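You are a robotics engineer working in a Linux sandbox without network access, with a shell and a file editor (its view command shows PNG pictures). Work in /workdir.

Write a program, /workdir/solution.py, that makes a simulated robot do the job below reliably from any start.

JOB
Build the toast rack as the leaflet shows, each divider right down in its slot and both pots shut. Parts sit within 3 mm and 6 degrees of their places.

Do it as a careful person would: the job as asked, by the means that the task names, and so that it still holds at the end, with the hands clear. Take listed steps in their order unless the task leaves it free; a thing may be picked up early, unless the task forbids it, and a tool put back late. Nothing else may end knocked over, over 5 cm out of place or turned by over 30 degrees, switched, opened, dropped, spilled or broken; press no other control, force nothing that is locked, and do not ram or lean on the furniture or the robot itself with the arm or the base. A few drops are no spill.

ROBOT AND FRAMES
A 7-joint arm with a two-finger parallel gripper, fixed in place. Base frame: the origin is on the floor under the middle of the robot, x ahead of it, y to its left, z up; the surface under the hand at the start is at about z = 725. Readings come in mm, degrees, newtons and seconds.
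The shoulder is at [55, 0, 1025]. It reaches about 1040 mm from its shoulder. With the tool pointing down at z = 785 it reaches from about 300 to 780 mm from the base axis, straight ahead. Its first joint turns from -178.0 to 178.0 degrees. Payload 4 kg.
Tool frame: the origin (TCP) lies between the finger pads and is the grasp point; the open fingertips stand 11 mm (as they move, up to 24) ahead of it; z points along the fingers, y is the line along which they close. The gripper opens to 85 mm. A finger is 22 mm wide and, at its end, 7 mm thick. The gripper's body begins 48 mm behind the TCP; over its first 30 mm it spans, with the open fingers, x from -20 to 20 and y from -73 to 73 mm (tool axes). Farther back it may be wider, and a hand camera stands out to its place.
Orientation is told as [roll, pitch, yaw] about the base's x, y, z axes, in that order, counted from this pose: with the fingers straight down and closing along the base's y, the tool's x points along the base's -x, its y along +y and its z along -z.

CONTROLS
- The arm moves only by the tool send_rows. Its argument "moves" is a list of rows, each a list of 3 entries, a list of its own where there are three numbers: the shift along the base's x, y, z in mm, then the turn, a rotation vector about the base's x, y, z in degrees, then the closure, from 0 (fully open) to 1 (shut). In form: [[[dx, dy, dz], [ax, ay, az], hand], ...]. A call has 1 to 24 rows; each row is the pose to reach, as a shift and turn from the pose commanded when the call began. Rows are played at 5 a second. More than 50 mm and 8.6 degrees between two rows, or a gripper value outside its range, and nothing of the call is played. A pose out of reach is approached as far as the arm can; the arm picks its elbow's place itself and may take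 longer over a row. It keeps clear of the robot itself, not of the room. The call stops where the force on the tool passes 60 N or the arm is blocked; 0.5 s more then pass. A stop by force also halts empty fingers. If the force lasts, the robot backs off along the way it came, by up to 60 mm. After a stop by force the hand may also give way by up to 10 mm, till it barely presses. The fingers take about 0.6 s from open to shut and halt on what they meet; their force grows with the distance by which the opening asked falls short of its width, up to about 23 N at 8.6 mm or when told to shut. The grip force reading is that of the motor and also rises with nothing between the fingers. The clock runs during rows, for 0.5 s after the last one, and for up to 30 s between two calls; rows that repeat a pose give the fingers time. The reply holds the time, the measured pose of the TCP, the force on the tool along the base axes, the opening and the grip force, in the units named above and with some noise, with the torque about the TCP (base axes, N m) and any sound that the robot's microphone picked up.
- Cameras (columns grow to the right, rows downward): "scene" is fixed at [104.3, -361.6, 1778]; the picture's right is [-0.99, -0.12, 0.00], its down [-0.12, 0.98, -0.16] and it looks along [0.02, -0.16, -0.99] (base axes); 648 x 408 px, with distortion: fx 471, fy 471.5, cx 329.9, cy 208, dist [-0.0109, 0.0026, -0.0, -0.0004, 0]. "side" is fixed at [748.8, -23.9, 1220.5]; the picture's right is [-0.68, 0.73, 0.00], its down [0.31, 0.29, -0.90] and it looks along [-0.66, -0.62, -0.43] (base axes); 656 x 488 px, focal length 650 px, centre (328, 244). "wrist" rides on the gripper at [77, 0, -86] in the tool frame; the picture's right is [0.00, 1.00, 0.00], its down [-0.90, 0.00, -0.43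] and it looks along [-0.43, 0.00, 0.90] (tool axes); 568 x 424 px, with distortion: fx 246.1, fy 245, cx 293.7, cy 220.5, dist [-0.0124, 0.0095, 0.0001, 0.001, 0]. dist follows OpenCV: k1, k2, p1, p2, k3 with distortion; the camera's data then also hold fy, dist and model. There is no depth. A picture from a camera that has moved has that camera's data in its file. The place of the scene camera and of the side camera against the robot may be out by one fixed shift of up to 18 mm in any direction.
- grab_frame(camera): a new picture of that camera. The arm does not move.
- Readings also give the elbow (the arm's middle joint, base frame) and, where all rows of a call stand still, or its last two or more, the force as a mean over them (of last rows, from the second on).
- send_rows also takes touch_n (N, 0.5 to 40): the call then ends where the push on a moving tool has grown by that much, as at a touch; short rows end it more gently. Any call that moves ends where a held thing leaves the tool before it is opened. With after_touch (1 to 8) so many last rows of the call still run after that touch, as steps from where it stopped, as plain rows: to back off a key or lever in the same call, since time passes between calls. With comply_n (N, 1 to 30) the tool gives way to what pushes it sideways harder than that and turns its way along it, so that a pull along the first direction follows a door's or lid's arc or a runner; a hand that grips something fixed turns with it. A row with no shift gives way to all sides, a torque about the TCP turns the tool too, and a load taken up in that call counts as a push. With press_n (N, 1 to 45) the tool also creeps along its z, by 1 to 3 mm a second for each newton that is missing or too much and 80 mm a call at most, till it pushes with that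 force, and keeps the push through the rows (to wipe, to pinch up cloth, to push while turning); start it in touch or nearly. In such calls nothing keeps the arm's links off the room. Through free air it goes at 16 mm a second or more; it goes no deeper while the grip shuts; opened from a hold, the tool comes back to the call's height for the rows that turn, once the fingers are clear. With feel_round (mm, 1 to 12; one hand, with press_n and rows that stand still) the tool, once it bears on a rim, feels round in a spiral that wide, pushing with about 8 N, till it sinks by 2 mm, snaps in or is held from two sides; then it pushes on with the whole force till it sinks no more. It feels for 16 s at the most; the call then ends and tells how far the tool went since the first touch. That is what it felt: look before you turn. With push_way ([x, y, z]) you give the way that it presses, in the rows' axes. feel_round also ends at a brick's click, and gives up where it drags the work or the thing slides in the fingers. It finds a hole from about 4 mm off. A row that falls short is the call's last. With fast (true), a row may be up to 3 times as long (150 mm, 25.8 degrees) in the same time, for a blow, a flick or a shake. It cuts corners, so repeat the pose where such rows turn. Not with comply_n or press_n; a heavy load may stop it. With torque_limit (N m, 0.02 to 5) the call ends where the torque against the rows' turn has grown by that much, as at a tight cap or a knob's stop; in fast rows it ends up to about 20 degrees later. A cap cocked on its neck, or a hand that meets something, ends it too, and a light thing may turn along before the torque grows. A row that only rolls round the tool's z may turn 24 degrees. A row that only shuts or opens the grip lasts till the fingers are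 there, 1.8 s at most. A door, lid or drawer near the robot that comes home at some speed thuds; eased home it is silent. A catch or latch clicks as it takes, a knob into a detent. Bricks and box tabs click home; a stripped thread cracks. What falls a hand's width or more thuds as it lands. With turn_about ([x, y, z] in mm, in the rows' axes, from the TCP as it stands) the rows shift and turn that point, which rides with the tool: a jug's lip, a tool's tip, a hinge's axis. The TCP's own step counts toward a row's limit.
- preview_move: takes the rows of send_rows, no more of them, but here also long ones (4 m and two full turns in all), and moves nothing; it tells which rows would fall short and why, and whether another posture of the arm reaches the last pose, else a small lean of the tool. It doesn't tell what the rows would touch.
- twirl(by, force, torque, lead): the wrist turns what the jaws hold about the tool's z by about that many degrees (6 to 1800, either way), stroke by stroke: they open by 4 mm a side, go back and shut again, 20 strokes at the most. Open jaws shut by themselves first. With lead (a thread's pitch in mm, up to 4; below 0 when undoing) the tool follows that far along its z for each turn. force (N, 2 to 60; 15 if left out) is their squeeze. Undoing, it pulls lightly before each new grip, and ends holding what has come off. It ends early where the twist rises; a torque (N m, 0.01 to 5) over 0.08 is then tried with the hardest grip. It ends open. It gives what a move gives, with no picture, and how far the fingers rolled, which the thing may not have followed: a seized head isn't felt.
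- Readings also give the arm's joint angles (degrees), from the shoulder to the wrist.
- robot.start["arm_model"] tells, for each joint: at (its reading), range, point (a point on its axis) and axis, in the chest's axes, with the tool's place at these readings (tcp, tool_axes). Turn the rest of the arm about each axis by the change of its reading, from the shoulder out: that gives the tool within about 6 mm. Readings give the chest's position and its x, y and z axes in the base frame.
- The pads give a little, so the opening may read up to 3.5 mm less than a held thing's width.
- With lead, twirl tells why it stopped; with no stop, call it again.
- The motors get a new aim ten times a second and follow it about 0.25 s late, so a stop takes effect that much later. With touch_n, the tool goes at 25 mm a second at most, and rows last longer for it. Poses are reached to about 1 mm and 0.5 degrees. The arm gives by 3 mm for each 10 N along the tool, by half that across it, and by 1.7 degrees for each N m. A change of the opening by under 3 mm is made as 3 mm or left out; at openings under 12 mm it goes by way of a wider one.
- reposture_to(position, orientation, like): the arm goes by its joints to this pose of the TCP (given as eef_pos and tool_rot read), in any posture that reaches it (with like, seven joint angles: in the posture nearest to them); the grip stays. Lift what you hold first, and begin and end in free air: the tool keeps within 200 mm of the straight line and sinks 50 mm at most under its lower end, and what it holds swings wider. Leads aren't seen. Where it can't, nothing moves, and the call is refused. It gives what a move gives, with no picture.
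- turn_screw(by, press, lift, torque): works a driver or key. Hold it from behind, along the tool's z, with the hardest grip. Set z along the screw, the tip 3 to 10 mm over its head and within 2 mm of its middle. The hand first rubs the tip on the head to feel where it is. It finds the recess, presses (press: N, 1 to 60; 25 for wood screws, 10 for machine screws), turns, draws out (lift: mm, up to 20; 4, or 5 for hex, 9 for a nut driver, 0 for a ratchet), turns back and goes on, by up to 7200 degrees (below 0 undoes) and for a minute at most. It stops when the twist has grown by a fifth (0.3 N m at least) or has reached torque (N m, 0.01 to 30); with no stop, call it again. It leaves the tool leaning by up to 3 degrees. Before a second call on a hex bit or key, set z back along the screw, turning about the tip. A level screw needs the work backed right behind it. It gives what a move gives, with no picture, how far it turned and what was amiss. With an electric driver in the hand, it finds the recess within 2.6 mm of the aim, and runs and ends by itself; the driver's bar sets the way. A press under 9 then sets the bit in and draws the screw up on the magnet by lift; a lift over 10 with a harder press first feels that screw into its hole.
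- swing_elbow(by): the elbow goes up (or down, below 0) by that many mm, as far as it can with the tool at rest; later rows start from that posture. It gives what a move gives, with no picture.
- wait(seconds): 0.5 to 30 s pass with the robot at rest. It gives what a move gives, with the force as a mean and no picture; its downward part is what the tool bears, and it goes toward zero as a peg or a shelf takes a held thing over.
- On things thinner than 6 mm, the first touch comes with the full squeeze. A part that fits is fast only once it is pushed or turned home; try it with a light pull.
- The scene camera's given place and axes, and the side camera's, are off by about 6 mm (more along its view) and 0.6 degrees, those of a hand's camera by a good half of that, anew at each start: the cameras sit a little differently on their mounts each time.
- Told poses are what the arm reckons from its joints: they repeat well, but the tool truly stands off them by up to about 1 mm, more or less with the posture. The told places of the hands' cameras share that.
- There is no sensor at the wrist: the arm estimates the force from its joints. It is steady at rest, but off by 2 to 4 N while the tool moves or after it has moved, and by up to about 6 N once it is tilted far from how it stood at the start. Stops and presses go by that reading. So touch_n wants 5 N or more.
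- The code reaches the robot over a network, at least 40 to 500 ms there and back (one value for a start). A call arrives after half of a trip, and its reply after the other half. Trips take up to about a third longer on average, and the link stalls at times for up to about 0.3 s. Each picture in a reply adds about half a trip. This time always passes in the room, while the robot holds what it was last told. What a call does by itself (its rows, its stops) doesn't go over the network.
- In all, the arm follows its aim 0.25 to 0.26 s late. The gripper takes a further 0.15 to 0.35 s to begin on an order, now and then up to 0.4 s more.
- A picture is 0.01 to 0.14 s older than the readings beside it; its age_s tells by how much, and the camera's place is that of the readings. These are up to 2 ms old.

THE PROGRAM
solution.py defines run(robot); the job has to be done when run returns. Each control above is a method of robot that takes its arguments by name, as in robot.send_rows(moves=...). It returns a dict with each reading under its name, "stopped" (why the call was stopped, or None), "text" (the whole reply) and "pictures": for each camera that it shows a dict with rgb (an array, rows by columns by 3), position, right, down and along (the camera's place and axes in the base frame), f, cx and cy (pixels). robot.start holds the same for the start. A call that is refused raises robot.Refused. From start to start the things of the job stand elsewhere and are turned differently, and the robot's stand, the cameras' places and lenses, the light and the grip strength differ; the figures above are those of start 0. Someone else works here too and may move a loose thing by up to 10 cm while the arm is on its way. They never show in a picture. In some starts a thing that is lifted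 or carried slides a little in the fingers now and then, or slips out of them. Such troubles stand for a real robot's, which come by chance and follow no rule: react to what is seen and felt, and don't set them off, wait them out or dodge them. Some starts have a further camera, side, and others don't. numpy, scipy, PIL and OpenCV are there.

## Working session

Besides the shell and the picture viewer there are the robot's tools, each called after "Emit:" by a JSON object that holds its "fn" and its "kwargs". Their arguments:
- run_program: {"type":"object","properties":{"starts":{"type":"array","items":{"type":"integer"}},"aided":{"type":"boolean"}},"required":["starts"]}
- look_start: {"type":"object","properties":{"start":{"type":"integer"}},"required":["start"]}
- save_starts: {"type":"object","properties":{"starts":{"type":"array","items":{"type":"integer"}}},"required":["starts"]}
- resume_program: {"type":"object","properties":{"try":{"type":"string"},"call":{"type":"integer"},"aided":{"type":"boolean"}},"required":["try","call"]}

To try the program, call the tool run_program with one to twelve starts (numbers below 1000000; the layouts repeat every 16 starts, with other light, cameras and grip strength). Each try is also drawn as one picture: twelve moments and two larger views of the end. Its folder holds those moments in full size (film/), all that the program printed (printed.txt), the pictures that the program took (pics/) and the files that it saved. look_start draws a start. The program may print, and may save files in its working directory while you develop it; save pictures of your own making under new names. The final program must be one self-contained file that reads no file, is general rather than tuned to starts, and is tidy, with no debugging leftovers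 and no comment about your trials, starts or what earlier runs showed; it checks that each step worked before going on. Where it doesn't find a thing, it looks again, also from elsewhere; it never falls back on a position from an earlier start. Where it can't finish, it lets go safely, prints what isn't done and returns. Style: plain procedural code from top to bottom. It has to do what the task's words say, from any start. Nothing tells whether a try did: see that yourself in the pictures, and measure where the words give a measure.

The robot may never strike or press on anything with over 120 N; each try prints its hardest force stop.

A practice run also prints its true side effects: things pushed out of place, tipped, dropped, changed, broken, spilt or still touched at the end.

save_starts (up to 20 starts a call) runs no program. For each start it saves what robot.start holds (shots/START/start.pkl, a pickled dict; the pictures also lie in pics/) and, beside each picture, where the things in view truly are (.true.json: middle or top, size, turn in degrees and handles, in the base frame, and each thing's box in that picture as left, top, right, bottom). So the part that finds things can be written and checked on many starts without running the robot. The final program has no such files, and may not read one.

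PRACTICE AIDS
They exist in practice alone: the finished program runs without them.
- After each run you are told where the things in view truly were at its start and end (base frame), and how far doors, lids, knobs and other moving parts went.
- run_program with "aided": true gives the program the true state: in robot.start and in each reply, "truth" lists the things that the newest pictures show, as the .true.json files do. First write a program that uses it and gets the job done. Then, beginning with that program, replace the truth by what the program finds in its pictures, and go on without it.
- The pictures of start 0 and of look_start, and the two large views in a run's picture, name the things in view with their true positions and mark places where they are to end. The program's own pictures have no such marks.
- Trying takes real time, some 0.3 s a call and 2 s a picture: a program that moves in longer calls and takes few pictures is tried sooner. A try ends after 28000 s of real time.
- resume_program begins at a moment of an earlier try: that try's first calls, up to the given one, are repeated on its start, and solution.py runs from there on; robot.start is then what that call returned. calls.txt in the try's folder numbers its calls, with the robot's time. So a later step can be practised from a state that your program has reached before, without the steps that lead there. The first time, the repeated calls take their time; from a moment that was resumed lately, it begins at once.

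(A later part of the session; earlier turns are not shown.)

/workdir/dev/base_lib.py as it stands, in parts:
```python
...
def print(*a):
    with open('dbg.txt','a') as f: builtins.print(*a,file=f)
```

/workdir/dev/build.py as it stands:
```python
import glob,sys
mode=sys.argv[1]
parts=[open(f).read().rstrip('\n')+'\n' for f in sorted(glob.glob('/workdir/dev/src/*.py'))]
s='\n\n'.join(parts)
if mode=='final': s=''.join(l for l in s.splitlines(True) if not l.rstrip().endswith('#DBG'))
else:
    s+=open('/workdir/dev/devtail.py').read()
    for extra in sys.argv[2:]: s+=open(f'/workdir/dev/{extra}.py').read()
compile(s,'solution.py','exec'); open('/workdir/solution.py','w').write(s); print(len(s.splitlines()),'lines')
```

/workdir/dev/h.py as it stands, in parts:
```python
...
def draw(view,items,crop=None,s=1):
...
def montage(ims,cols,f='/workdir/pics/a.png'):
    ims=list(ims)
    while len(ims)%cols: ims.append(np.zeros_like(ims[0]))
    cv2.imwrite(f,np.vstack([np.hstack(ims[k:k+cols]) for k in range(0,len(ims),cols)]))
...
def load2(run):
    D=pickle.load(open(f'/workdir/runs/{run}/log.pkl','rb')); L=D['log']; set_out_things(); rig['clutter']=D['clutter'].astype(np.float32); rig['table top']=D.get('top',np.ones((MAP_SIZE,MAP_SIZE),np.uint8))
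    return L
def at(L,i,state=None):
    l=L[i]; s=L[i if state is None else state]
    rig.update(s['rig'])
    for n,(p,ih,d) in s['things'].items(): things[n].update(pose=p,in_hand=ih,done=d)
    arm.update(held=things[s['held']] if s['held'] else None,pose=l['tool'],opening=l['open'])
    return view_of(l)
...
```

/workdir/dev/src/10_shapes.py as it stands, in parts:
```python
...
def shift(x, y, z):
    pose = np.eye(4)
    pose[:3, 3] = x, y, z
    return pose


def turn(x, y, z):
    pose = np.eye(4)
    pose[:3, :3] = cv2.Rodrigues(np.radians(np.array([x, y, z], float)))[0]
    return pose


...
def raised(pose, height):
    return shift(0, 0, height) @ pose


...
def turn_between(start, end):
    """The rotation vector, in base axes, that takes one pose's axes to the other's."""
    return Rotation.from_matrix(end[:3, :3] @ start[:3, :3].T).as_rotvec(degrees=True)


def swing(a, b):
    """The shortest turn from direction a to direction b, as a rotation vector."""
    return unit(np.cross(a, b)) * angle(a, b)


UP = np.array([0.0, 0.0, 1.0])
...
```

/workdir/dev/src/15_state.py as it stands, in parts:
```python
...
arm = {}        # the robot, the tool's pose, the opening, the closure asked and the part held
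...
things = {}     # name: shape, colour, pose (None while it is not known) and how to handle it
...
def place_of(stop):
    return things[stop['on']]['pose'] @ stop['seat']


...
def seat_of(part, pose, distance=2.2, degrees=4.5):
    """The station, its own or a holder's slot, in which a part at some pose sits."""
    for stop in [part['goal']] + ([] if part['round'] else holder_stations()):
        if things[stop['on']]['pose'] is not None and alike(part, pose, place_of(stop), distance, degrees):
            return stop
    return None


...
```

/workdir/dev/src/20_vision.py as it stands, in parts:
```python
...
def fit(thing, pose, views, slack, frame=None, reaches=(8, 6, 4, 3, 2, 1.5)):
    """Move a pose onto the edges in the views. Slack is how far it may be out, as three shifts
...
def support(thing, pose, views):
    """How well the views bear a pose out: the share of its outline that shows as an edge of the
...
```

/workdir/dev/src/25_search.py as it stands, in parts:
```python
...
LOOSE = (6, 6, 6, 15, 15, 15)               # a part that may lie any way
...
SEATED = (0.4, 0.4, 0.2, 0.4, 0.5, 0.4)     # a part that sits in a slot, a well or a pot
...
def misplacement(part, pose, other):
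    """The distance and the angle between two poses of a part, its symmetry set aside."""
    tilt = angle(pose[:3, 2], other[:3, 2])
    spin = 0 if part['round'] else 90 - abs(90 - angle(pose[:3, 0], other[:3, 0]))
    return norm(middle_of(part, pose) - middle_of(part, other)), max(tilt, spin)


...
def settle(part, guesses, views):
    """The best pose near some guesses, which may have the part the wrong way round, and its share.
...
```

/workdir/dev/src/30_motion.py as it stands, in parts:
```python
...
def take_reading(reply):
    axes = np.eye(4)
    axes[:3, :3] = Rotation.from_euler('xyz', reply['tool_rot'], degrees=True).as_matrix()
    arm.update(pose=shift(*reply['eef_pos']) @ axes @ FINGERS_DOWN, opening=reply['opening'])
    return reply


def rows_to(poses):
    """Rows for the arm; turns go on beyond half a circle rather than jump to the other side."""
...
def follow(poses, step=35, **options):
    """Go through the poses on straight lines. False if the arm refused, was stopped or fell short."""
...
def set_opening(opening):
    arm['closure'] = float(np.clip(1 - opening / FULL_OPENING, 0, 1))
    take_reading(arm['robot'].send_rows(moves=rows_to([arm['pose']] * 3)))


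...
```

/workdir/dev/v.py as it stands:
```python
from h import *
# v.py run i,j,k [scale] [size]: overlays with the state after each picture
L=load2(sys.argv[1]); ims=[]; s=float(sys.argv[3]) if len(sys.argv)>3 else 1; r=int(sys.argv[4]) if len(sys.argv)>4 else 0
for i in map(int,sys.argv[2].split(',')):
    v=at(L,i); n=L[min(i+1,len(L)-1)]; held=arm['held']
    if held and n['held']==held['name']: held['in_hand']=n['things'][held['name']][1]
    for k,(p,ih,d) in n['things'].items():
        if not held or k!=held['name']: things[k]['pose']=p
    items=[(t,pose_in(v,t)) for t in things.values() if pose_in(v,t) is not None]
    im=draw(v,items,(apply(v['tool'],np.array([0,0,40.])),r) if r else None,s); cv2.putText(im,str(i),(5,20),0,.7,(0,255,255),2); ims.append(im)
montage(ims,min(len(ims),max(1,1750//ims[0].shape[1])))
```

```bash
cd /workdir/dev; export OMP_NUM_THREADS=1 OPENBLAS_NUM_THREADS=1; grep -E '^\[(9[0-9]|1[0-6][0-9])\]' ../runs/018_start58/dbg.txt | grep -v -E 'confirm [bp]| grip |halt|grasp|check [hlr]' | cut -c1-190 | head -60; python v.py 018_start58 90,92,117,118,119,122,131,133,164 1
```

```text
[90]    confirm yellow lid [-0.  -0.2  0.3] [ 0.  0. -0.] 0.77 <[-0.1 -0.4  0.8] t0:0>
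[90]    gripped 15.6 16 [-0.1 -0.6  0. ]
[90]    place 0.0 yellow pot [ 0.   0.  29.5] [0. 0. 1.] [ -0.   -0.1 181.9]
[90]    chaos yellow lid 12 14 [  98.9 -492.1  863.5]
[91]    abandon yellow lid 0.0
[91] -- yellow lid False
[97]    search yellow lid [-362.1 -571.7  783.8] [-367.1 -571.2  737.2] [-0.  0.  1.] 0.12812174797961565
[103]    search yellow lid [-369.1 -564.7  783.8] [-371.1 -567.4  737.2] [0. 0. 1.] 0.13020073104882215
[109] -- red lid False
[112]    inspect red lid [-241.9 -602.3  745.6] [-0. -0.  1.] 0.67 <[ 0.1 -0.3  0.6] t0:0>
[113]    confirm red lid [-0.   0.1  0.2] [-0.  -0.1 -0. ] 0.71 <[ 0.  -0.2  0.8] t0:0>
[113]    gripped 15.6 16 [-0.6  0.6  0.1]
[113]    place 0.0 red pot [ 0.   0.  29.5] [0. 0. 1.] [ -0.   -0.1 173.2]
[114]    confirm red pot [-1.3 -0.7  0. ] [-0.1  0.  -0. ] 0.79 <[-0.5  0.5 -0.6] t0:0>
[115]    lowered 1.2 [-0.1 -0.1] 15.6
[116]    home 0.77 55 56 <[-0.3  0.7 -0.5] t0:0> <[-0.3  0.7 -0.4] t0:0>
[119]    check yellow pot 0.77 [  3.4 176.8] <[0.5 0.2 3. ] t177:0>
[119] -- yellow pot False
[122]    inspect yellow pot [  99.3 -491.9  757.3] [ 0.  0. -1.] 0.77 <[0.3 0.1 3.3] t178:0>
[123]    confirm yellow pot [ 1.6 -0.2 -1.2] [-0.4  0.  -0. ] 0.65 <[0.4 1.6 4.5] t178:0>
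[123]    gripped 46.3 46 [-0.   0.1  0.2]
[123]    place 14.8 purple board [-35.6 -51.   30.7] [ 0.9 -0.5  0. ] [ 21.4  39.6 266. ]
[124]    lowered 2.4 [-0.1 -0.2] 46.3
[124] -- yellow pot False
[127]    inspect yellow pot [-140.1 -389.3  755.7] [-0.9  0.5  0. ] 0.71 <[ 0.9 -0.3 -0.3] t90:90>
[128]    confirm yellow pot [1.6 0.1 0.4] [-0.1 -0.1 -0.5] 0.65 <[0.6 0.1 1.3] t90:90>
[128]    gripped 45.2 46 [-0.7 -0.3  0.2]
[128]    place 2.2 base [-45.  -42.2  11. ] [0. 0. 1.] [-27.5 -35.5 227.6]
[130]    lowered 0.4 [-0.4  0.3] 45.2
[131]    home 0.71 8 4 <[-0.8  0.1 -0.6] t0:180> <[-2.7 -1.5  3. ] t9:180>
[131] -- yellow lid False
[137]    search yellow lid [-110.1 -403.7  748.8] [-106.1 -409.2  744.7] [ 0.6 -0.4 -0.7] 0.7714585819070378
[137]    search yellow lid [-362.1 -571.7  783.8] [-365.8 -575.9  737.2] [-0. -0.  1.] 0.12020138266951991
[140]    inspect yellow lid [-107.  -408.3  745.9] [ 0.6 -0.4 -0.7] 0.51 <[ 0.  -0.3  0.9] t136:137>
[141]    confirm yellow lid [-0.6  0.2 -0. ] [ 0.1  0.4 -0.1] 0.34 <[-0.6 -0.2  0.4] t136:137>
[141] -- yellow lid False
[144]    inspect yellow lid [-106.9 -408.   745.5] [ 0.6 -0.4 -0.7] 0.52 <[0.1 0.  0.5] t138:137>
[144]    search yellow lid [-110.1 -410.7  748.8] [-105.7 -408.8  746.2] [ 0.7 -0.4 -0.6] 0.4292809796195932
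[150]    search yellow lid [-110.1 -410.7  748.8] [-106.2 -409.4  745.7] [ 0.6 -0.4 -0.7] 0.7968466969492358
[150]    search yellow lid [-362.1 -571.7  783.8] [-372.5 -577.2  737.2] [-0.  0.  1.] 0.13878258533074753
[153]    inspect yellow lid [-107.  -408.1  745.5] [ 0.6 -0.4 -0.7] 0.54 <[-0.  -0.1  0.5] t138:137>
[154]    confirm yellow lid [-0.5 -0.1 -0.5] [-0.   0.2 -0.1] 0.32 <[-0.7  0.4  0.5] t138:137>
[154]    gripped 46.0 47 [-0.5 -0.3 -0.2]
[154]    place 9.8 pink board [-10.3 -65.6  26.6] [-0.8  0.5  0.4] [-18.6 -35.4 206.8]
[155]    lowered -6.9 [0.2 0.1] 46.0
[155] -- yellow lid False
[158]    inspect yellow lid [ 396.6 -467.3  739.8] [0.2 0.  1. ] 0.32 <[ 9.6 -1.3 -5.2] t13:0>
[158]    search yellow lid [ 386.9 -466.7  748.8] [ 386.7 -466.   745.7] [0. 0. 1.] 0.7045531542366231
[161]    inspect yellow lid [ 386.7 -466.   745.6] [0. 0. 1.] 0.7 <[-0.3  0.   0.6] t0:0>
[162]    confirm yellow lid [0.3 0.  0.3] [ 0. -0. -0.] 0.82 <[-0.6 -0.   0.9] t0:0>
[162]    gripped 16.1 16 [ 0.6  0.3 -0.8]
[162]    place 0.0 yellow pot [ 0.   0.  29.5] [0. 0. 1.] [  0.  -0. 182.]
[163]    confirm yellow pot [ 0.6  0.6 -0. ] [0. 0. 0.] 0.51 <[-0.  -0.5 -0.4] t0:180>
[165]    lowered 7.4 [0.1 0.8] 16.1
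[165]    place 0.0 yellow pot [ 0.   0.  29.5] [0. 0. 1.] [ -0.1  -0.1 181.9]
[166]    confirm yellow pot [ 0.2  0.4 -0. ] [0. 0. 0.] 0.54 <[-0.1 -1.  -0.3] t0:180>
[167]    lowered 7.4 [-0.1 -0.9] 16.1
[167]    place 0.0 yellow pot [ 0.   0.  29.5] [0. 0. 1.] [ -0.2  -0.1 181.8]
[168]    confirm yellow pot [ 0.2  0.1 -0. ] [ 0. -0.  0.] 0.6 <[-0.1 -1.3 -0.3] t0:180>
[169]    lowered 7.5 [-0.3  0.6] 16.1
```

View /workdir/pics/a.png

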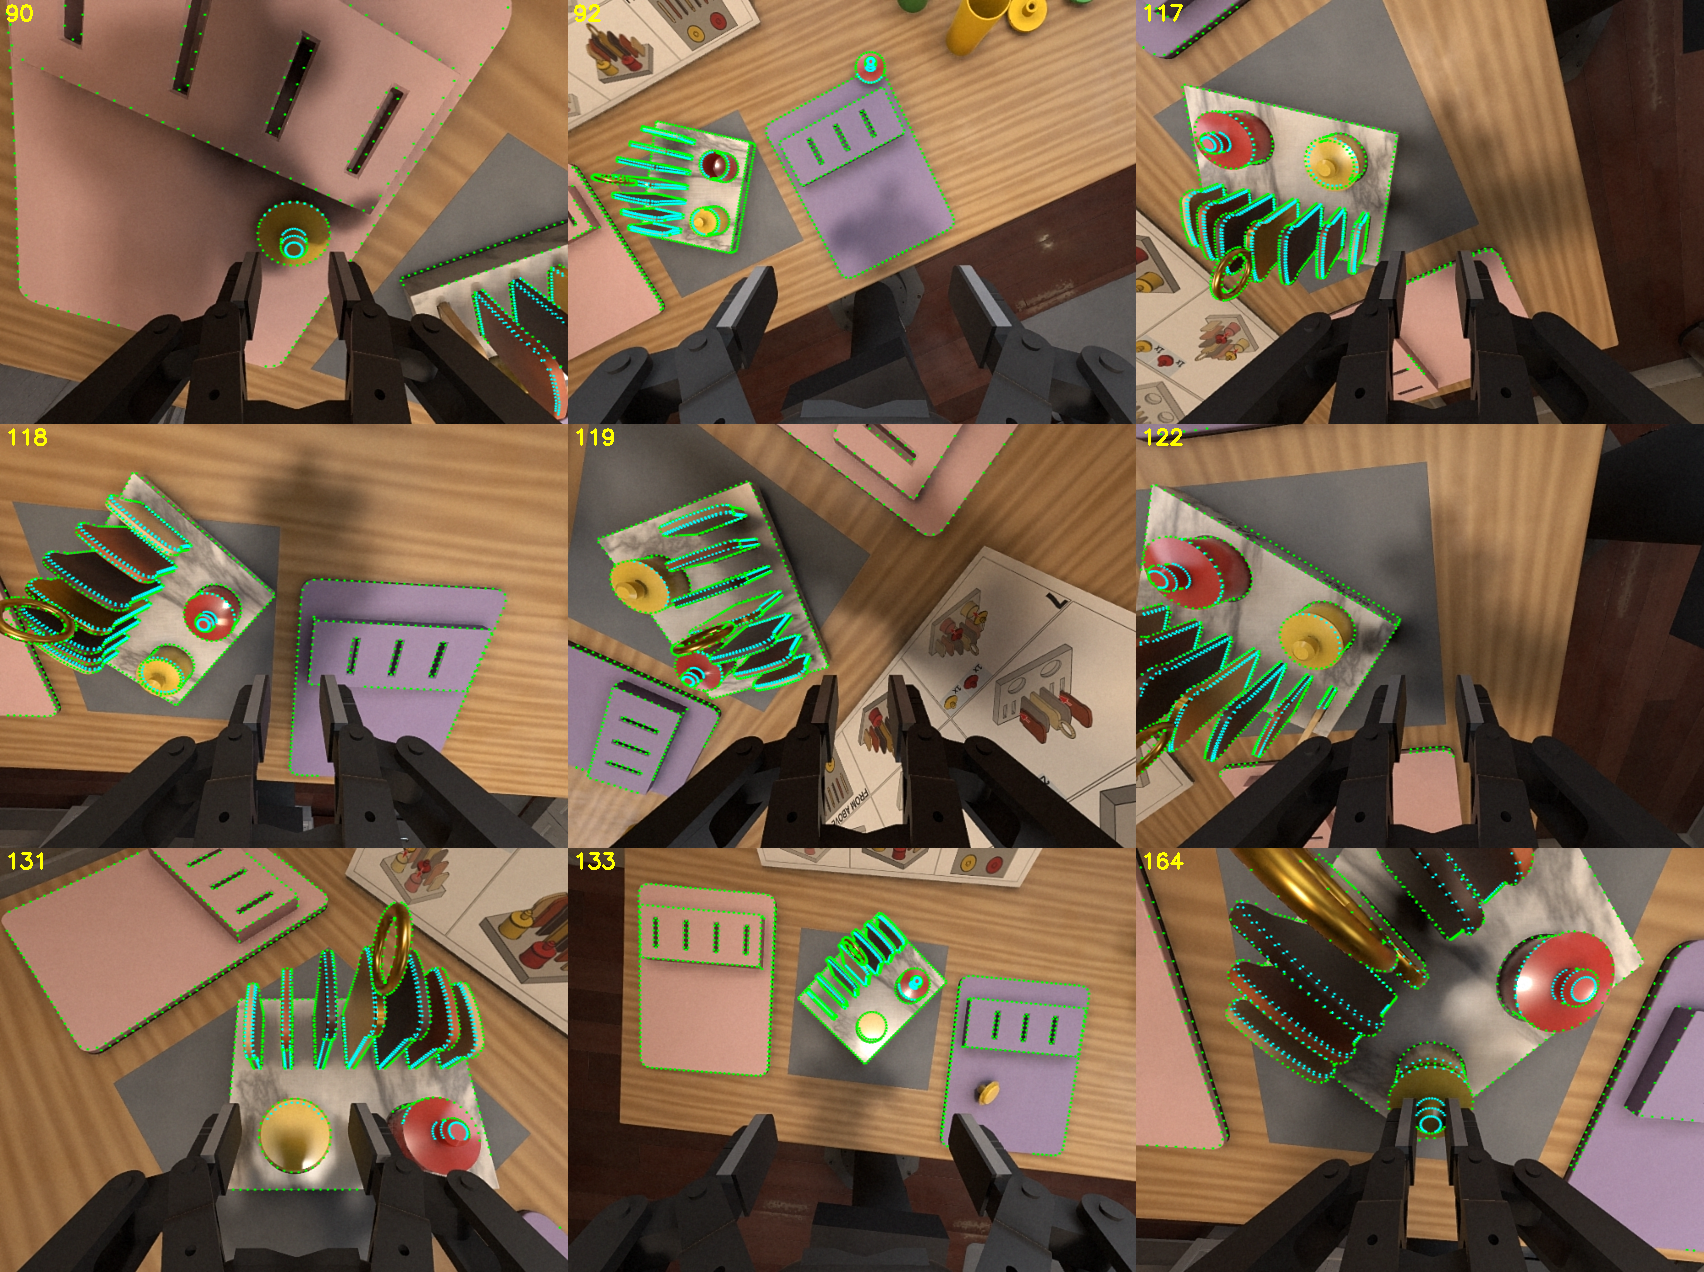

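```bash
cd /workdir/dev; export OMP_NUM_THREADS=1 OPENBLAS_NUM_THREADS=1; cat > t21.py <<'E'
# lid hypothesis on open and on shut pots
from h import *
import re
R={}
def test(kind,col,V,tag):
    pot,lid=things[col+' pot'],things[col+' lid']; keep=lid['pose'],lid['done']; lid['pose']=None; lid['done']=False
    alone=support(pot,pot['pose'],V)[1]
    pose,sh=settle(lid,[place_of(lid['goal'])],V)
    lid['pose']=pose; both=support(pot,pot['pose'],V)[1]+support(lid,pose,V)[1]
    R.setdefault(kind,[]).append((sh,both-alone,alone,support(lid,pose,V)[1],*misplacement(lid,pose,place_of(lid['goal'])),tag)); lid['pose'],lid['done']=keep
for d in sorted(sum([glob.glob(f'/workdir/runs/{p}*') for p in sys.argv[1:]],[])):
    run=d.split('/')[-1]
    L=load2(run); T=open(d+'/dbg.txt').read()
    for m in re.finditer(r'\[(\d+)\]    inspect (red|yellow) pot \[[^\]]*\] \[([^\]]*)\] ([\d.]+)',T):
        i=int(m[1])
        if float(m[3].split()[2])<.9 or float(m[4])<.55 or i+1>=len(L): continue
        V=[at(L,k,i+1) for k in (i-2,i-1,i)]; arm['held']=None
        if things[m[2]+' pot']['pose'] is not None: test('open',m[2],V,(run,i))
    for m in re.finditer(r'\[(\d+)\]    check (red|yellow) lid',T):
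        i=int(m[1]); V=[at(L,k,i) for k in (i-2,i-1,i)]; test('shut',m[2],V,(run,i))
for k,x in R.items():
    print(k,len(x)); print(np.percentile(np.array([r[:-1] for r in x]),[0,10,50,90,100],axis=0).T)
E
(python t21.py 016 > o1.txt 2>&1 &); python t21.py 017 018 > o2.txt 2>&1; cat o1.txt o2.txt
```

```text
open 18
[[  0.28   0.34   0.41   0.47   0.54]
 [-92.93 -80.28 -34.81 -17.94  19.83]
 [ 40.7   48.92  71.24 102.06 107.87]
 [ -8.29  -6.47   1.92  26.36  33.22]
 [  0.21   0.25   1.58   2.29   3.04]
 [  0.08   0.14   5.22  10.2   11.33]]
shut 24
[[  0.59   0.61   0.65   0.7    0.75]
 [ 93.92 109.86 122.61 145.28 160.77]
 [-20.62 -19.44 -15.89 -11.3  -10.89]
 [ 72.86  85.75  99.08 118.24 131.43]
 [  0.42   0.53   0.69   1.89   2.28]
 [  0.02   0.03   0.11   0.29   0.52]]
open 38
[[  0.27   0.36   0.43   0.48   0.5 ]
 [-81.69 -54.86 -29.16 -12.87   4.75]
 [ 23.7   37.47  76.77  97.94 111.41]
 [-28.48  -9.07   9.29  23.89  27.5 ]
 [  0.09   0.31   1.53   4.05   9.54]
 [  0.     0.13   9.36  18.8  158.74]]
shut 30
[[  0.54   0.61   0.66   0.69   0.76]
 [ 92.08 106.77 123.57 139.61 150.82]
 [-24.23 -19.91 -13.74  -7.88  -6.02]
 [ 66.67  89.39 100.15 121.21 134.92]
 [  0.33   0.54   0.76   1.61   2.33]
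 [  0.01   0.04   0.11   0.23   0.48]]
```

```bash
cd /workdir/dev; grep -E '^\[(4[0-9]|5[0-9]|6[0-6])\]' ../runs/018_start59/dbg.txt | grep -E 'lowered|place|grasp |gripped| grip |confirm p' | sed -E 's/\[[^]]*\] \[[^]]*\] \| //' | cut -c1-190 | awk 'NR<=14 || /lowered|place|gripped/' | head -40; echo;  grep -E '^\[(5[0-9]|6[0-2])\]' ../runs/018_start60/dbg.txt | grep -E 'lowered|place|grasp |gripped| grip |confirm' | sed -E 's/\[[^]]*\] \[[^]]*\] \| //' | cut -c1-190 | head -24
```

```text
[41]    confirm pink board [-0.9  0.6  0. ] [ 0.   0.  -0.1] 0.86 
[41]    confirm purple board [1.2 0.6 0. ] [-0.  -0.  -0.1] 0.87 <[-1.1 -1.8  1.9] t0:0>
[44]    grasp 22.5 101 [-35.5  17.7 301.5] 26
[45]    gripped 6.1 6 [-0.9 -0.6 -0.3]
[45]    place 12.4 purple board [48.  70.  11.5] [0. 0. 1.] [-44.7  -5.5 207.9]
[46]    grip 0.76 0.81 11 12 [0.5 0.2 1.7] [-0.1 -0.7  0.3] <[-1.3  0.4  0. ] t0:0> <[-1.2 -0.5 -1.4] t1:0>
[46]    confirm purple board [ 0.2 -1.6 -0.4] [ 0.   0.  -0.1] 0.86 <[-1.5 -0.2  1.4] t0:0>
[47]    grip 0.78 0.83 13 13 [0.6 0.2 1.7] [-0.1 -0.9  0.2] <[-1.3  0.6 -0.1] t0:1> <[-1.2 -0.4 -1.6] t2:1>
[47]    confirm purple board [-0.5 -0.1 -0.3] [0.  0.  0.1] 0.87 <[-1.  -0.1  1.2] t0:0>
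[47]    lowered 8.4 [-0.2  0.3] 6.1
[47]    place 12.4 purple board [48.  70.  11.5] [0. 0. 1.] [-44.4  -5.6 208.2]
[48]    grip 0.74 0.78 11 12 [0.5 0.2 1.6] [-0.1 -0.5  0.3] <[-1.6  0.3 -0.4] t1:0> <[-1.5 -0.5 -1.8] t1:0>
[48]    confirm purple board [ 0.1 -0.1 -0.1] [ 0.   0.  -0.1] 0.86 <[-1.2 -0.   1.1] t0:0>
[49]    grip 0.78 0.82 12 13 [0.6 0.2 1.7] [-0.1 -0.8  0.3] <[-1.1  0.5 -0.2] t1:1> <[-1.  -0.5 -1.5] t2:1>
[49]    lowered 8.4 [-0.4  0.3] 6.1
[49]    place 12.4 purple board [48.  70.  11.5] [0. 0. 1.] [-44.4  -5.5 208.2]
[51]    lowered 9.0 [ 0.8 -0. ] 6.1
[51]    place 12.4 purple board [48.  70.  11.5] [0. 0. 1.] [-44.4  -5.5 208.2]
[53]    lowered 8.7 [-0.8 -0.1] 6.1
[53]    place 12.4 purple board [48.  70.  11.5] [0. 0. 1.] [-44.2  -5.6 208.3]
[55]    lowered 10.9 [-0.2 -0.2] 6.1
[55]    place 12.3 purple board [48.  70.  11.5] [0. 0. 1.] [-44.1  -5.4 208.2]
[57]    lowered 0.1 [-0.  -0.2] 6.1
[61]    gripped 57.3 57.4 [-0.1  0.2 -0.5]
[61]    place 1.6 base [75.  36.5  8.5] [0. 0. 1.] [ -7.8   1.9 153.3]
[63]    lowered 9.7 [0.2 0.4] 57.3
[63]    place 1.6 base [75.  36.5  8.5] [0. 0. 1.] [ -8.    1.9 153.4]
[65]    lowered 8.7 [0.3 0.2] 57.3
[65]    place 1.6 base [75.  36.5  8.5] [0. 0. 1.] [ -8.    1.9 153.4]

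[53]    grasp 4.0 75 [ 1.1 -5.  82.8] 72
[54]    confirm left low divider [-1.1  0.7 -0.5] [-0.8 -0.4  0.4] 0.7 <[ 2.1 -0.   0.3] t30:25>
[54]    gripped 56.4 52 [-0.7 -0.7  0.2]
[54]    place 1.4 base [-75.   36.5   8.5] [0. 0. 1.] [ -9.3 -33.8  84.5]
[55]    grip 0.66 0.82 44 64 [2.7 0.1 1.3] [ 0.1 -5.3 -0.3] <[ 0.5 -0.4  0.7] t0:4> <[ 0.  -0.3  0.3] t5:4>
[55]    confirm base [0.4 0.1 0.2] [-0.  0. -0.] 0.76 <[ 0.9 -0.6 -0.1] t0:0>
[56]    grip 0.8 0.84 62 64 [3.1 0.1 2. ] [ 0.3 -7.1 -0.5] <[0.6 0.4 0.8] t1:1> <[0.6 0.4 0.8] t2:1>
[56]    confirm base [0.  0.4 0.1] [-0.  0. -0.] 0.66 <[ 1.  -0.2  0. ] t0:0>
[56]    lowered 9.2 [ 0.5 -0.2] 56.4
[56]    place 1.0 base [-75.   36.5   8.5] [0. 0. 1.] [ -7.6 -28.2  83.8]
[57]    grip 0.85 0.87 65 66 [3.7 0.2 1.6] [ 0.3 -7.5 -0.4] <[ 1.  -0.1  0.2] t0:2> <[0.6 0.1 0.3] t2:2>
[57]    confirm base [-0.1  0.1  0. ] [ 0.  -0.   0.1] 0.74 <[ 0.9 -0.1  0.1] t0:0>
[58]    grip 0.81 0.86 63 65 [3.4 0.2 1.8] [ 0.4 -7.5 -0.3] <[ 1.4 -0.3  0.3] t0:2> <[ 1.2 -0.2  0.4] t1:2>
[58]    confirm base [0.3 0.1 0.1] [0.  0.  0.1] 0.67 <[ 1.2 -0.   0.1] t0:0>
[58]    lowered 7.6 [0.6 0.2] 56.4
[58]    place 1.0 base [-75.   36.5   8.5] [0. 0. 1.] [ -7.4 -28.1  84.1]
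[59]    grip 0.85 0.88 66 67 [3.8 0.2 1.6] [ 0.3 -7.7 -0.4] <[ 0.9 -0.5  0.4] t0:2> <[ 0.4 -0.3  0.5] t2:2>
[59]    confirm base [-0.2 -0.3 -0. ] [ 0.  -0.  -0.1] 0.74 <[ 0.9 -0.3  0.1] t0:0>
[60]    grip 0.85 0.89 66 68 [1.6 0.2 1.6] [ 0.4 -3.3 -0.7] <[ 0.8 -0.   0.2] t1:2> <[ 1.4 -0.1 -0. ] t3:2>
[60]    confirm base [ 0.1  0.5 -0. ] [-0.  -0.   0.2] 0.7 <[1.1 0.2 0.1] t0:0>
[61]    grip 0.8 0.82 61 63 [2.4 0.2 2. ] [ 0.3 -5.6 -0.4] <[ 1.4 -0.3  0.3] t1:1> <[ 1.8 -0.4  0.2] t1:1>
[61]    confirm base [ 0.4 -0.3  0. ] [ 0.   0.  -0.1] 0.64 <[ 1.5 -0.2  0.1] t0:0>
[61]    lowered 9.2 [-1.3 -0.1] 56.4
[61]    place 1.0 base [-75.   36.5   8.5] [0. 0. 1.] [ -7.5 -28.5  84. ]
```

```bash
cd /workdir/runs; head -5 018_start60/calls.txt | cut -c1-200; grep -E '^\[(56|64|66)\].*halt' 018_start60/dbg.txt | cut -c1-40;  grep -E '^\[(47|63)\].*halt' 018_start59/dbg.txt | cut -c1-40; grep -E '^\[(1[01][0-9])\].*(halt|lowered)' 018_start60/dbg.txt | cut -c1-40;  grep -E '^\[(7[0-9])\].*(halt|lowered)' 018_start63/dbg.txt | cut -c1-40
```

```text
1 1.6 s send_rows
2 7.2 s send_rows
3 8.3 s wait
4 8.5 s grab_frame
5 12.4 s send_rows
[56]    halt 544.1 stopped in row 7: the
[64]    halt 601.4 stopped in row 8: the
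[66]    halt 618.4 stopped in row 8: the
[47]    halt 512.1 stopped in row 8: the
[63]    halt 680.9 stopped in row 7: the
[104]    halt 1016.8 stopped in row 11: 
[104]    lowered -0.1 [0.7 0.4] 57.3
[119]    halt 1174.6 stopped in row 6: t
[119]    lowered 10.1 [0.7 0.9] 6.0
[73]    halt 637.0 stopped in row 7: the
[73]    lowered 5.1 [0.2 0.1] 46.1
[75]    halt 652.9 stopped in row 7: the
[75]    lowered 4.8 [-0.2  0.2] 46.1
```

```bash
cd /workdir/runs; grep -E ' (544|1174)\.[0-9] s' 018_start60/calls.txt; grep -E ' (512|680)\.[0-9] s' 018_start59/calls.txt; grep -E ' 637\.[0-9] s' 018_start63/calls.txt; cd ../dev; cat > x_feel.py <<'E'


def run(robot):
    arm.update(robot=robot, closure=1.0, held=None); take_reading(robot.start); p0 = arm['pose']
    def tell(tag, r):
        take_reading(r); print(tag, 'moved', (arm['pose'] - p0)[:3, 3].round(1), turn_between(p0, arm['pose']).round(1), r['contact_force'], r['opening'], r['t'], '|', str(r['stopped'])[:200])
    tell('start', robot.wait(seconds=0.5))
    r = robot.send_rows(moves=rows_to([arm['pose']] * 3), press_n=10, feel_round=3, push_way=[0, 0, -1]); tell('feel', r)
    print(r['text'][:500])
    tell('after', robot.wait(seconds=0.5))
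    set_opening(arm['opening'] + 11); follow([raised(arm['pose'], 45)], 15)
E
python build.py dev x_feel
```

```text
286 544.1 s send_rows
624 1174.6 s send_rows
261 512.1 s send_rows
353 680.9 s send_rows
365 637.0 s send_rows
1637 lines
```

Emit:
{"fn": "resume_program", "kwargs": {"try": "018_start60", "call": 286, "aided": true}}

```text
start 60: the program ran to its end; ended at 554 s after 5 calls; force stops 0; side effects: none; picture: runs/019_start60/film.png
truly, at the start (base frame, mm): toast rack base middle [35.0, -628.0, 735.0], turned -15.0 degrees; brass ring handle middle [-219.0, -600.0, 800.0], turned -176.0 degrees; tall walnut divider middle [356.0, -568.0, 780.0], turned 176.0 degrees; tall walnut divider middle [260.0, -560.0, 780.0], turned 176.0 degrees; medium cherry divider middle [404.0, -571.0, 772.0], turned 176.0 degrees; medium cherry divider middle [-267.0, -603.0, 772.0], turned -176.0 degrees; low maple divider middle [308.0, -564.0, 765.0], turned 176.0 degrees; low maple divider middle [-171.0, -596.0, 765.0], turned -176.0 degrees; yellow butter pot middle [-149.0, -499.0, 751.0], turned -103.0 degrees; yellow pot lid middle [363.0, -662.0, 742.0], turned -136.0 degrees; red jam pot middle [288.0, -367.0, 751.0], turned -104.0 degrees; red pot lid middle [-229.0, -434.0, 745.0], turned -87.0 degrees; pink prep board middle [337.0, -496.0, 736.0], turned 176.0 degrees
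truly, at the end (base frame, mm): toast rack base middle [35.0, -628.0, 735.0], turned -15.0 degrees; brass ring handle middle [45.0, -593.0, 797.0], turned -15.0 degrees; tall walnut divider middle [69.0, -600.0, 777.0], turned 164.0 degrees; tall walnut divider middle [21.0, -587.0, 777.0], turned -16.0 degrees; medium cherry divider middle [93.0, -607.0, 769.0], turned 164.0 degrees; medium cherry divider middle [-3.0, -580.0, 769.0], turned 165.0 degrees; low maple divider middle [308.0, -564.0, 765.0], turned 176.0 degrees; low maple divider middle [-27.0, -573.0, 762.0], turned 165.0 degrees; yellow butter pot middle [-149.0, -499.0, 751.0], turned -103.0 degrees; yellow pot lid middle [363.0, -662.0, 742.0], turned -136.0 degrees; red jam pot middle [288.0, -367.0, 751.0], turned -104.0 degrees; red pot lid middle [-229.0, -434.0, 745.0], turned -87.0 degrees; purple prep board middle [-224.0, -530.0, 736.0], turned -176.0 degrees; pink prep board middle [337.0, -496.0, 736.0], turned 176.0 degrees; green beaker middle [-405.0, -730.0, 769.0], turned -180.0 degrees; toast rack leaflet middle [88.0, -966.0, 858.0], turned -172.0 degrees
start moved [0.  0.1 0.3] [0.1 0.3 0.1] [3.2, -0.9, -1.0] 56.4 545.2 | None
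feel moved [ 0.1 -0.1 -8.4] [1.1 0.9 1.4] [1.0, 0.6, -0.8] 56.4 549.5 | stopped in row 3: it sank and bears again, or is held from two sides; the commanded pose is now the measured one
t: 549.5
eef_pos: [-43.3, -568.6, 774.9]
tool_rot: [1.4, -28.3, -14.9]
contact_force: [1.0, 0.6, -0.8]
mean force: [1.15, 1.86, 4.9]
ft_torque: [0.05, -0.21, 0.06]
opening: 56.4
finger_force: 28.1
joint angles: [-106.8, 57.7, 15.7, 73.9, -45.5, 66.0, -52.9]
elbow: [-49.1, -340.0, 1247.9]
joints allow a turn about the tool's z of: [130.0, -290.0]
the tool went since the first touch: [0.0, -0.4, -8.3]
chest position: [-0.1, 0.1, 1024.8]
chest axes: [[1.0, 0.0, 0.0], [0.0, 1.0, 0.0], [0.0, 0.0, 1.0
after moved [ 0.1 -0.2 -8.4] [1.1 0.9 1.4] [0.9, 0.5, -1.4] 56.4 550.6 | None
```

Emit:
{"fn": "resume_program", "kwargs": {"try": "018_start59", "call": 261, "aided": true}}

```text
start 59: the program ran to its end; ended at 521 s after 5 calls; force stops 0; side effects: none; picture: runs/020_start59/film.png
truly, at the start (base frame, mm): toast rack base middle [176.0, -550.0, 735.0], turned 76.0 degrees; brass ring handle middle [-115.0, -606.0, 800.0], turned -173.0 degrees; tall walnut divider middle [465.0, -625.0, 780.0], turned -177.0 degrees; tall walnut divider middle [369.0, -630.0, 780.0], turned -177.0 degrees; medium cherry divider middle [513.0, -623.0, 772.0], turned -177.0 degrees; medium cherry divider middle [-163.0, -611.0, 772.0], turned -173.0 degrees; low maple divider middle [417.0, -628.0, 765.0], turned -177.0 degrees; low maple divider middle [-67.0, -600.0, 765.0], turned -173.0 degrees; yellow butter pot middle [-92.0, -366.0, 748.0], turned 21.0 degrees; yellow pot lid middle [500.0, -446.0, 745.0], turned -106.0 degrees; red jam pot middle [365.0, -449.0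, 751.0], turned -167.0 degrees; red pot lid middle [-79.0, -689.0, 743.0], turned -58.0 degrees; pink prep board middle [438.0, -557.0, 736.0], turned -177.0 degrees
truly, at the end (base frame, mm): toast rack base middle [176.0, -550.0, 735.0], turned 76.0 degrees; brass ring handle middle [141.0, -541.0, 797.0], turned -104.0 degrees; tall walnut divider middle [147.0, -517.0, 777.0], turned 76.0 degrees; tall walnut divider middle [135.0, -565.0, 777.0], turned -104.0 degrees; medium cherry divider middle [153.0, -492.0, 769.0], turned 75.0 degrees; medium cherry divider middle [129.0, -589.0, 769.0], turned -104.0 degrees; low maple divider middle [-163.0, -611.0, 765.0], turned 8.0 degrees; low maple divider middle [122.0, -614.0, 762.0], turned -104.0 degrees; yellow butter pot middle [-92.0, -366.0, 748.0], turned 21.0 degrees; yellow pot lid middle [500.0, -446.0, 745.0], turned -106.0 degrees; red jam pot middle [365.0, -449.0, 751.0], turned -167.0 degrees; red pot lid middle [-79.0, -689.0, 743.0], turned -58.0 degrees; purple prep board middle [-124.0, -536.0, 736.0], turned -173.0 degrees; yellow beaker middle [-350.0, -635.0, 769.0], turned 180.0 degrees; green beaker middle [-305.0, -730.0, 769.0], turned -180.0 degrees; yellow beaker lid middle [-455.0, -625.0, 735.0], turned 180.0 degrees
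start moved [-0.3 -0.1  0.7] [-0.1  0.1 -0.1] [-0.3, 0.1, -0.4] 6.1 513.3 | None
feel moved [-0.6  0.6 -8. ] [-0.1 -0.2  0. ] [0.0, 0.3, 0.2] 6.1 516.0 | stopped in row 3: it sank and bears again, or is held from two sides; the commanded pose is now the measured one
t: 516.0
eef_pos: [-168.0, -582.0, 794.4]
tool_rot: [0.3, 44.9, 97.5]
contact_force: [0.0, 0.3, 0.2]
mean force: [0.64, 2.07, 5.83]
ft_torque: [-0.13, 0.02, -0.17]
opening: 6.1
finger_force: 33.3
joint angles: [-151.7, 58.8, -42.1, 105.9, -2.8, -7.4, 56.8]
elbow: [-258.2, -164.1, 1245.9]
joints allow a turn about the tool's z of: [350.0, -210.0]
the tool went since the first touch: [-0.3, 0.5, -8.5]
chest position: [0.1, -0.2, 1024.6]
chest axes: [[1.0, 0.0, 0.0], [0.0, 1.0, 0.0], [0.0, 0.0, 1.0
after moved [-0.6  0.6 -8. ] [-0.1 -0.2  0. ] [-0.1, 0.6, 0.1] 6.1 517.1 | None
```

```bash
cd /workdir/dev; export OMP_NUM_THREADS=1 OPENBLAS_NUM_THREADS=1; cat > t22.py <<'E'
from h import *
import re
H=[];Ly=[];S=[]
for d in sorted(sum([glob.glob(f'/workdir/runs/{p}*') for p in sys.argv[1:]],[])):
    run=d.split('/')[-1]
    L=load2(run); T=open(d+'/dbg.txt').read(); cur=None
    for line in T.split('\n'):
        m=re.match(r'\[(\d+)\] -- ([a-z ]+) (True|False)',line)
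        if m: cur=m[2]
        m=re.match(r'\[(\d+)\]    home .*?t\d+:(\d+)>',line)
        if m:
            i=int(m[1]); v=at(L,i); th=things[cur]; p=th['pose']; M=shift(*th['shape']['middle'])
            if 'pot' in cur:
                a,b=(support(th,fit(th,q,[v],SEATED,reaches=(5,4,3,2,1.5)),[v])[1] for q in (p,p@M@turn(180,0,0)@inv(M)))
                H.append((a,b,int(m[2])))
            q,sh=settle(th,[p],[v]); ok=seat_of(th,q) is th['goal'] and sh>.5
            S.append(ok)
            if ok==(int(m[2])>5): print('settle',run,i,cur,'truth tilt',m[2],'ok',ok,round(sh,2),np.array(misplacement(th,q,p)))
        m=re.match(r'\[(\d+)\]    inspect ((?:red|yellow) pot) \[([^\]]*)\] \[([^\]]*)\] .*:(\d+)>',line)
        if m and 60<int(m[5])<120:
            i=int(m[1]); V=[at(L,k,i) for k in (i-2,i-1,i)]; th=things[m[2]]; M=shift(*th['shape']['middle'])
            p=shift(*np.array(m[3].split(),float))@turn(*swing(UP,np.array(m[4].split(),float)))@inv(M)
            a,b=(support(th,fit(th,q,V,LOOSE),V)[1] for q in (p,p@M@turn(180,0,0)@inv(M)))
            nxt=re.search(r'home .*?t\d+:(\d+)>',T[T.index(line):]); print('lying',run,i,m[2],round(a),round(b),'then',nxt and nxt[1])
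H=np.array(H); print('upright: margin',np.percentile((H[:,0]-H[:,1])[H[:,2]<90],[0,5,20,50]),'flipped',H[H[:,2]>90]); print(len(S),np.mean(S))
E
(python t22.py 015 016 > o1.txt 2>&1 &); python t22.py 017 018 > o2.txt 2>&1; cat o1.txt o2.txt
```

```text
upright: margin [-1.47  2.9   7.34  9.97] flipped []
129 0.9922480620155039
lying 017_start7 199 yellow pot 40 33 then 180
lying 017_start7 208 yellow pot 41 41 then 180
lying 018_start58 127 yellow pot 41 36 then 180
settle 018_start58 131 yellow pot truth tilt 180 ok True 0.71 [0.18 0.06]
lying 018_start58 534 yellow pot 42 36 then 180
settle 018_start62 98 red pot truth tilt 0 ok False 0.83 [4.27 2.82]
settle 018_start63 53 yellow pot truth tilt 0 ok False 0.73 [4.15 5.17]
upright: margin [ 1.75  6.86  8.87 10.59] flipped [[  1.22   8.02 180.  ]
 [  8.37   9.81 180.  ]
 [  8.14  11.06 180.  ]]
153 0.9738562091503268
```

```bash
cd /workdir/dev; export OMP_NUM_THREADS=1 OPENBLAS_NUM_THREADS=1; cat > z9.py <<'E'
from h import *
import re
ims=[];ls=[];fs=[]
for a in sys.argv[1:]:
    run,i=a.split(':'); i=int(i); L=load2(run); T=open(f'/workdir/runs/{run}/dbg.txt').read()
    m=re.search(r'\[(%d)\]    inspect ([a-z ]+) \[([^\]]*)\] \[([^\]]*)\]'%i,T); th=things[m[2]]
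    V=[at(L,k,i) for k in (i-2,i-1,i)]; c=np.array(m[3].split(),float); M=shift(*th['shape']['middle'])
    p=shift(*c)@turn(*swing(UP,np.array(m[4].split(),float)))@inv(M)
    p,q=(fit(th,x,V,LOOSE) for x in (p,p@M@turn(180,0,0)@inv(M)))
    print(a,[round(support(th,p,[v])[1]) for v in V],[round(support(th,q,[v])[1]) for v in V])
    for v in V:
        ims.append(draw(v,[],(c,190),2)); ls.append(draw(v,[(th,p)],(c,190),2)); fs.append(draw(v,[(th,q)],(c,190),2))
montage(ims+ls+fs,len(ims))
E
python z9.py 017_start7:199 018_start58:127 018_start58:534; grep -E '^\[(52[0-9]|53[0-9])\].*(inspect|check y|home|place)' ../runs/018_start58/dbg.txt | cut -c1-150
```

```text
017_start7:199 [9, 23, 7] [6, 21, 6]
018_start58:127 [14, 16, 12] [9, 16, 11]
018_start58:534 [14, 17, 11] [10, 13, 12]
[520]    place 0.0 yellow pot [ 0.   0.  29.5] [0. 0. 1.] [ -0.1  -1.  151.9]
[526]    check yellow pot 0.83 [  0.8 177.4] <[ 0.2 -0.6 -0.7] t177:180>
[529]    inspect yellow pot [ 100.  -492.4  753.1] [ 0. -0. -1.] 0.86 <[ 0.  -0.4 -0.9] t178:180>
[530]    place 14.8 purple board [-35.6 -51.   30.7] [ 0.9 -0.5  0. ] [ 21.3  39.6 265.8]
[534]    inspect yellow pot [-134.9 -392.8  756.1] [ 0.9 -0.5  0. ] 0.71 <[0.1 0.2 0.1] t88:90>
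[535]    place 2.2 base [-45.  -42.2  11. ] [0. 0. 1.] [-44.6   5.7 166.6]
[538]    home 0.73 8 10 <[ 0.6 -0.2 -0.2] t0:180> <[ 1.  -0.3  1.5] t2:180>
```

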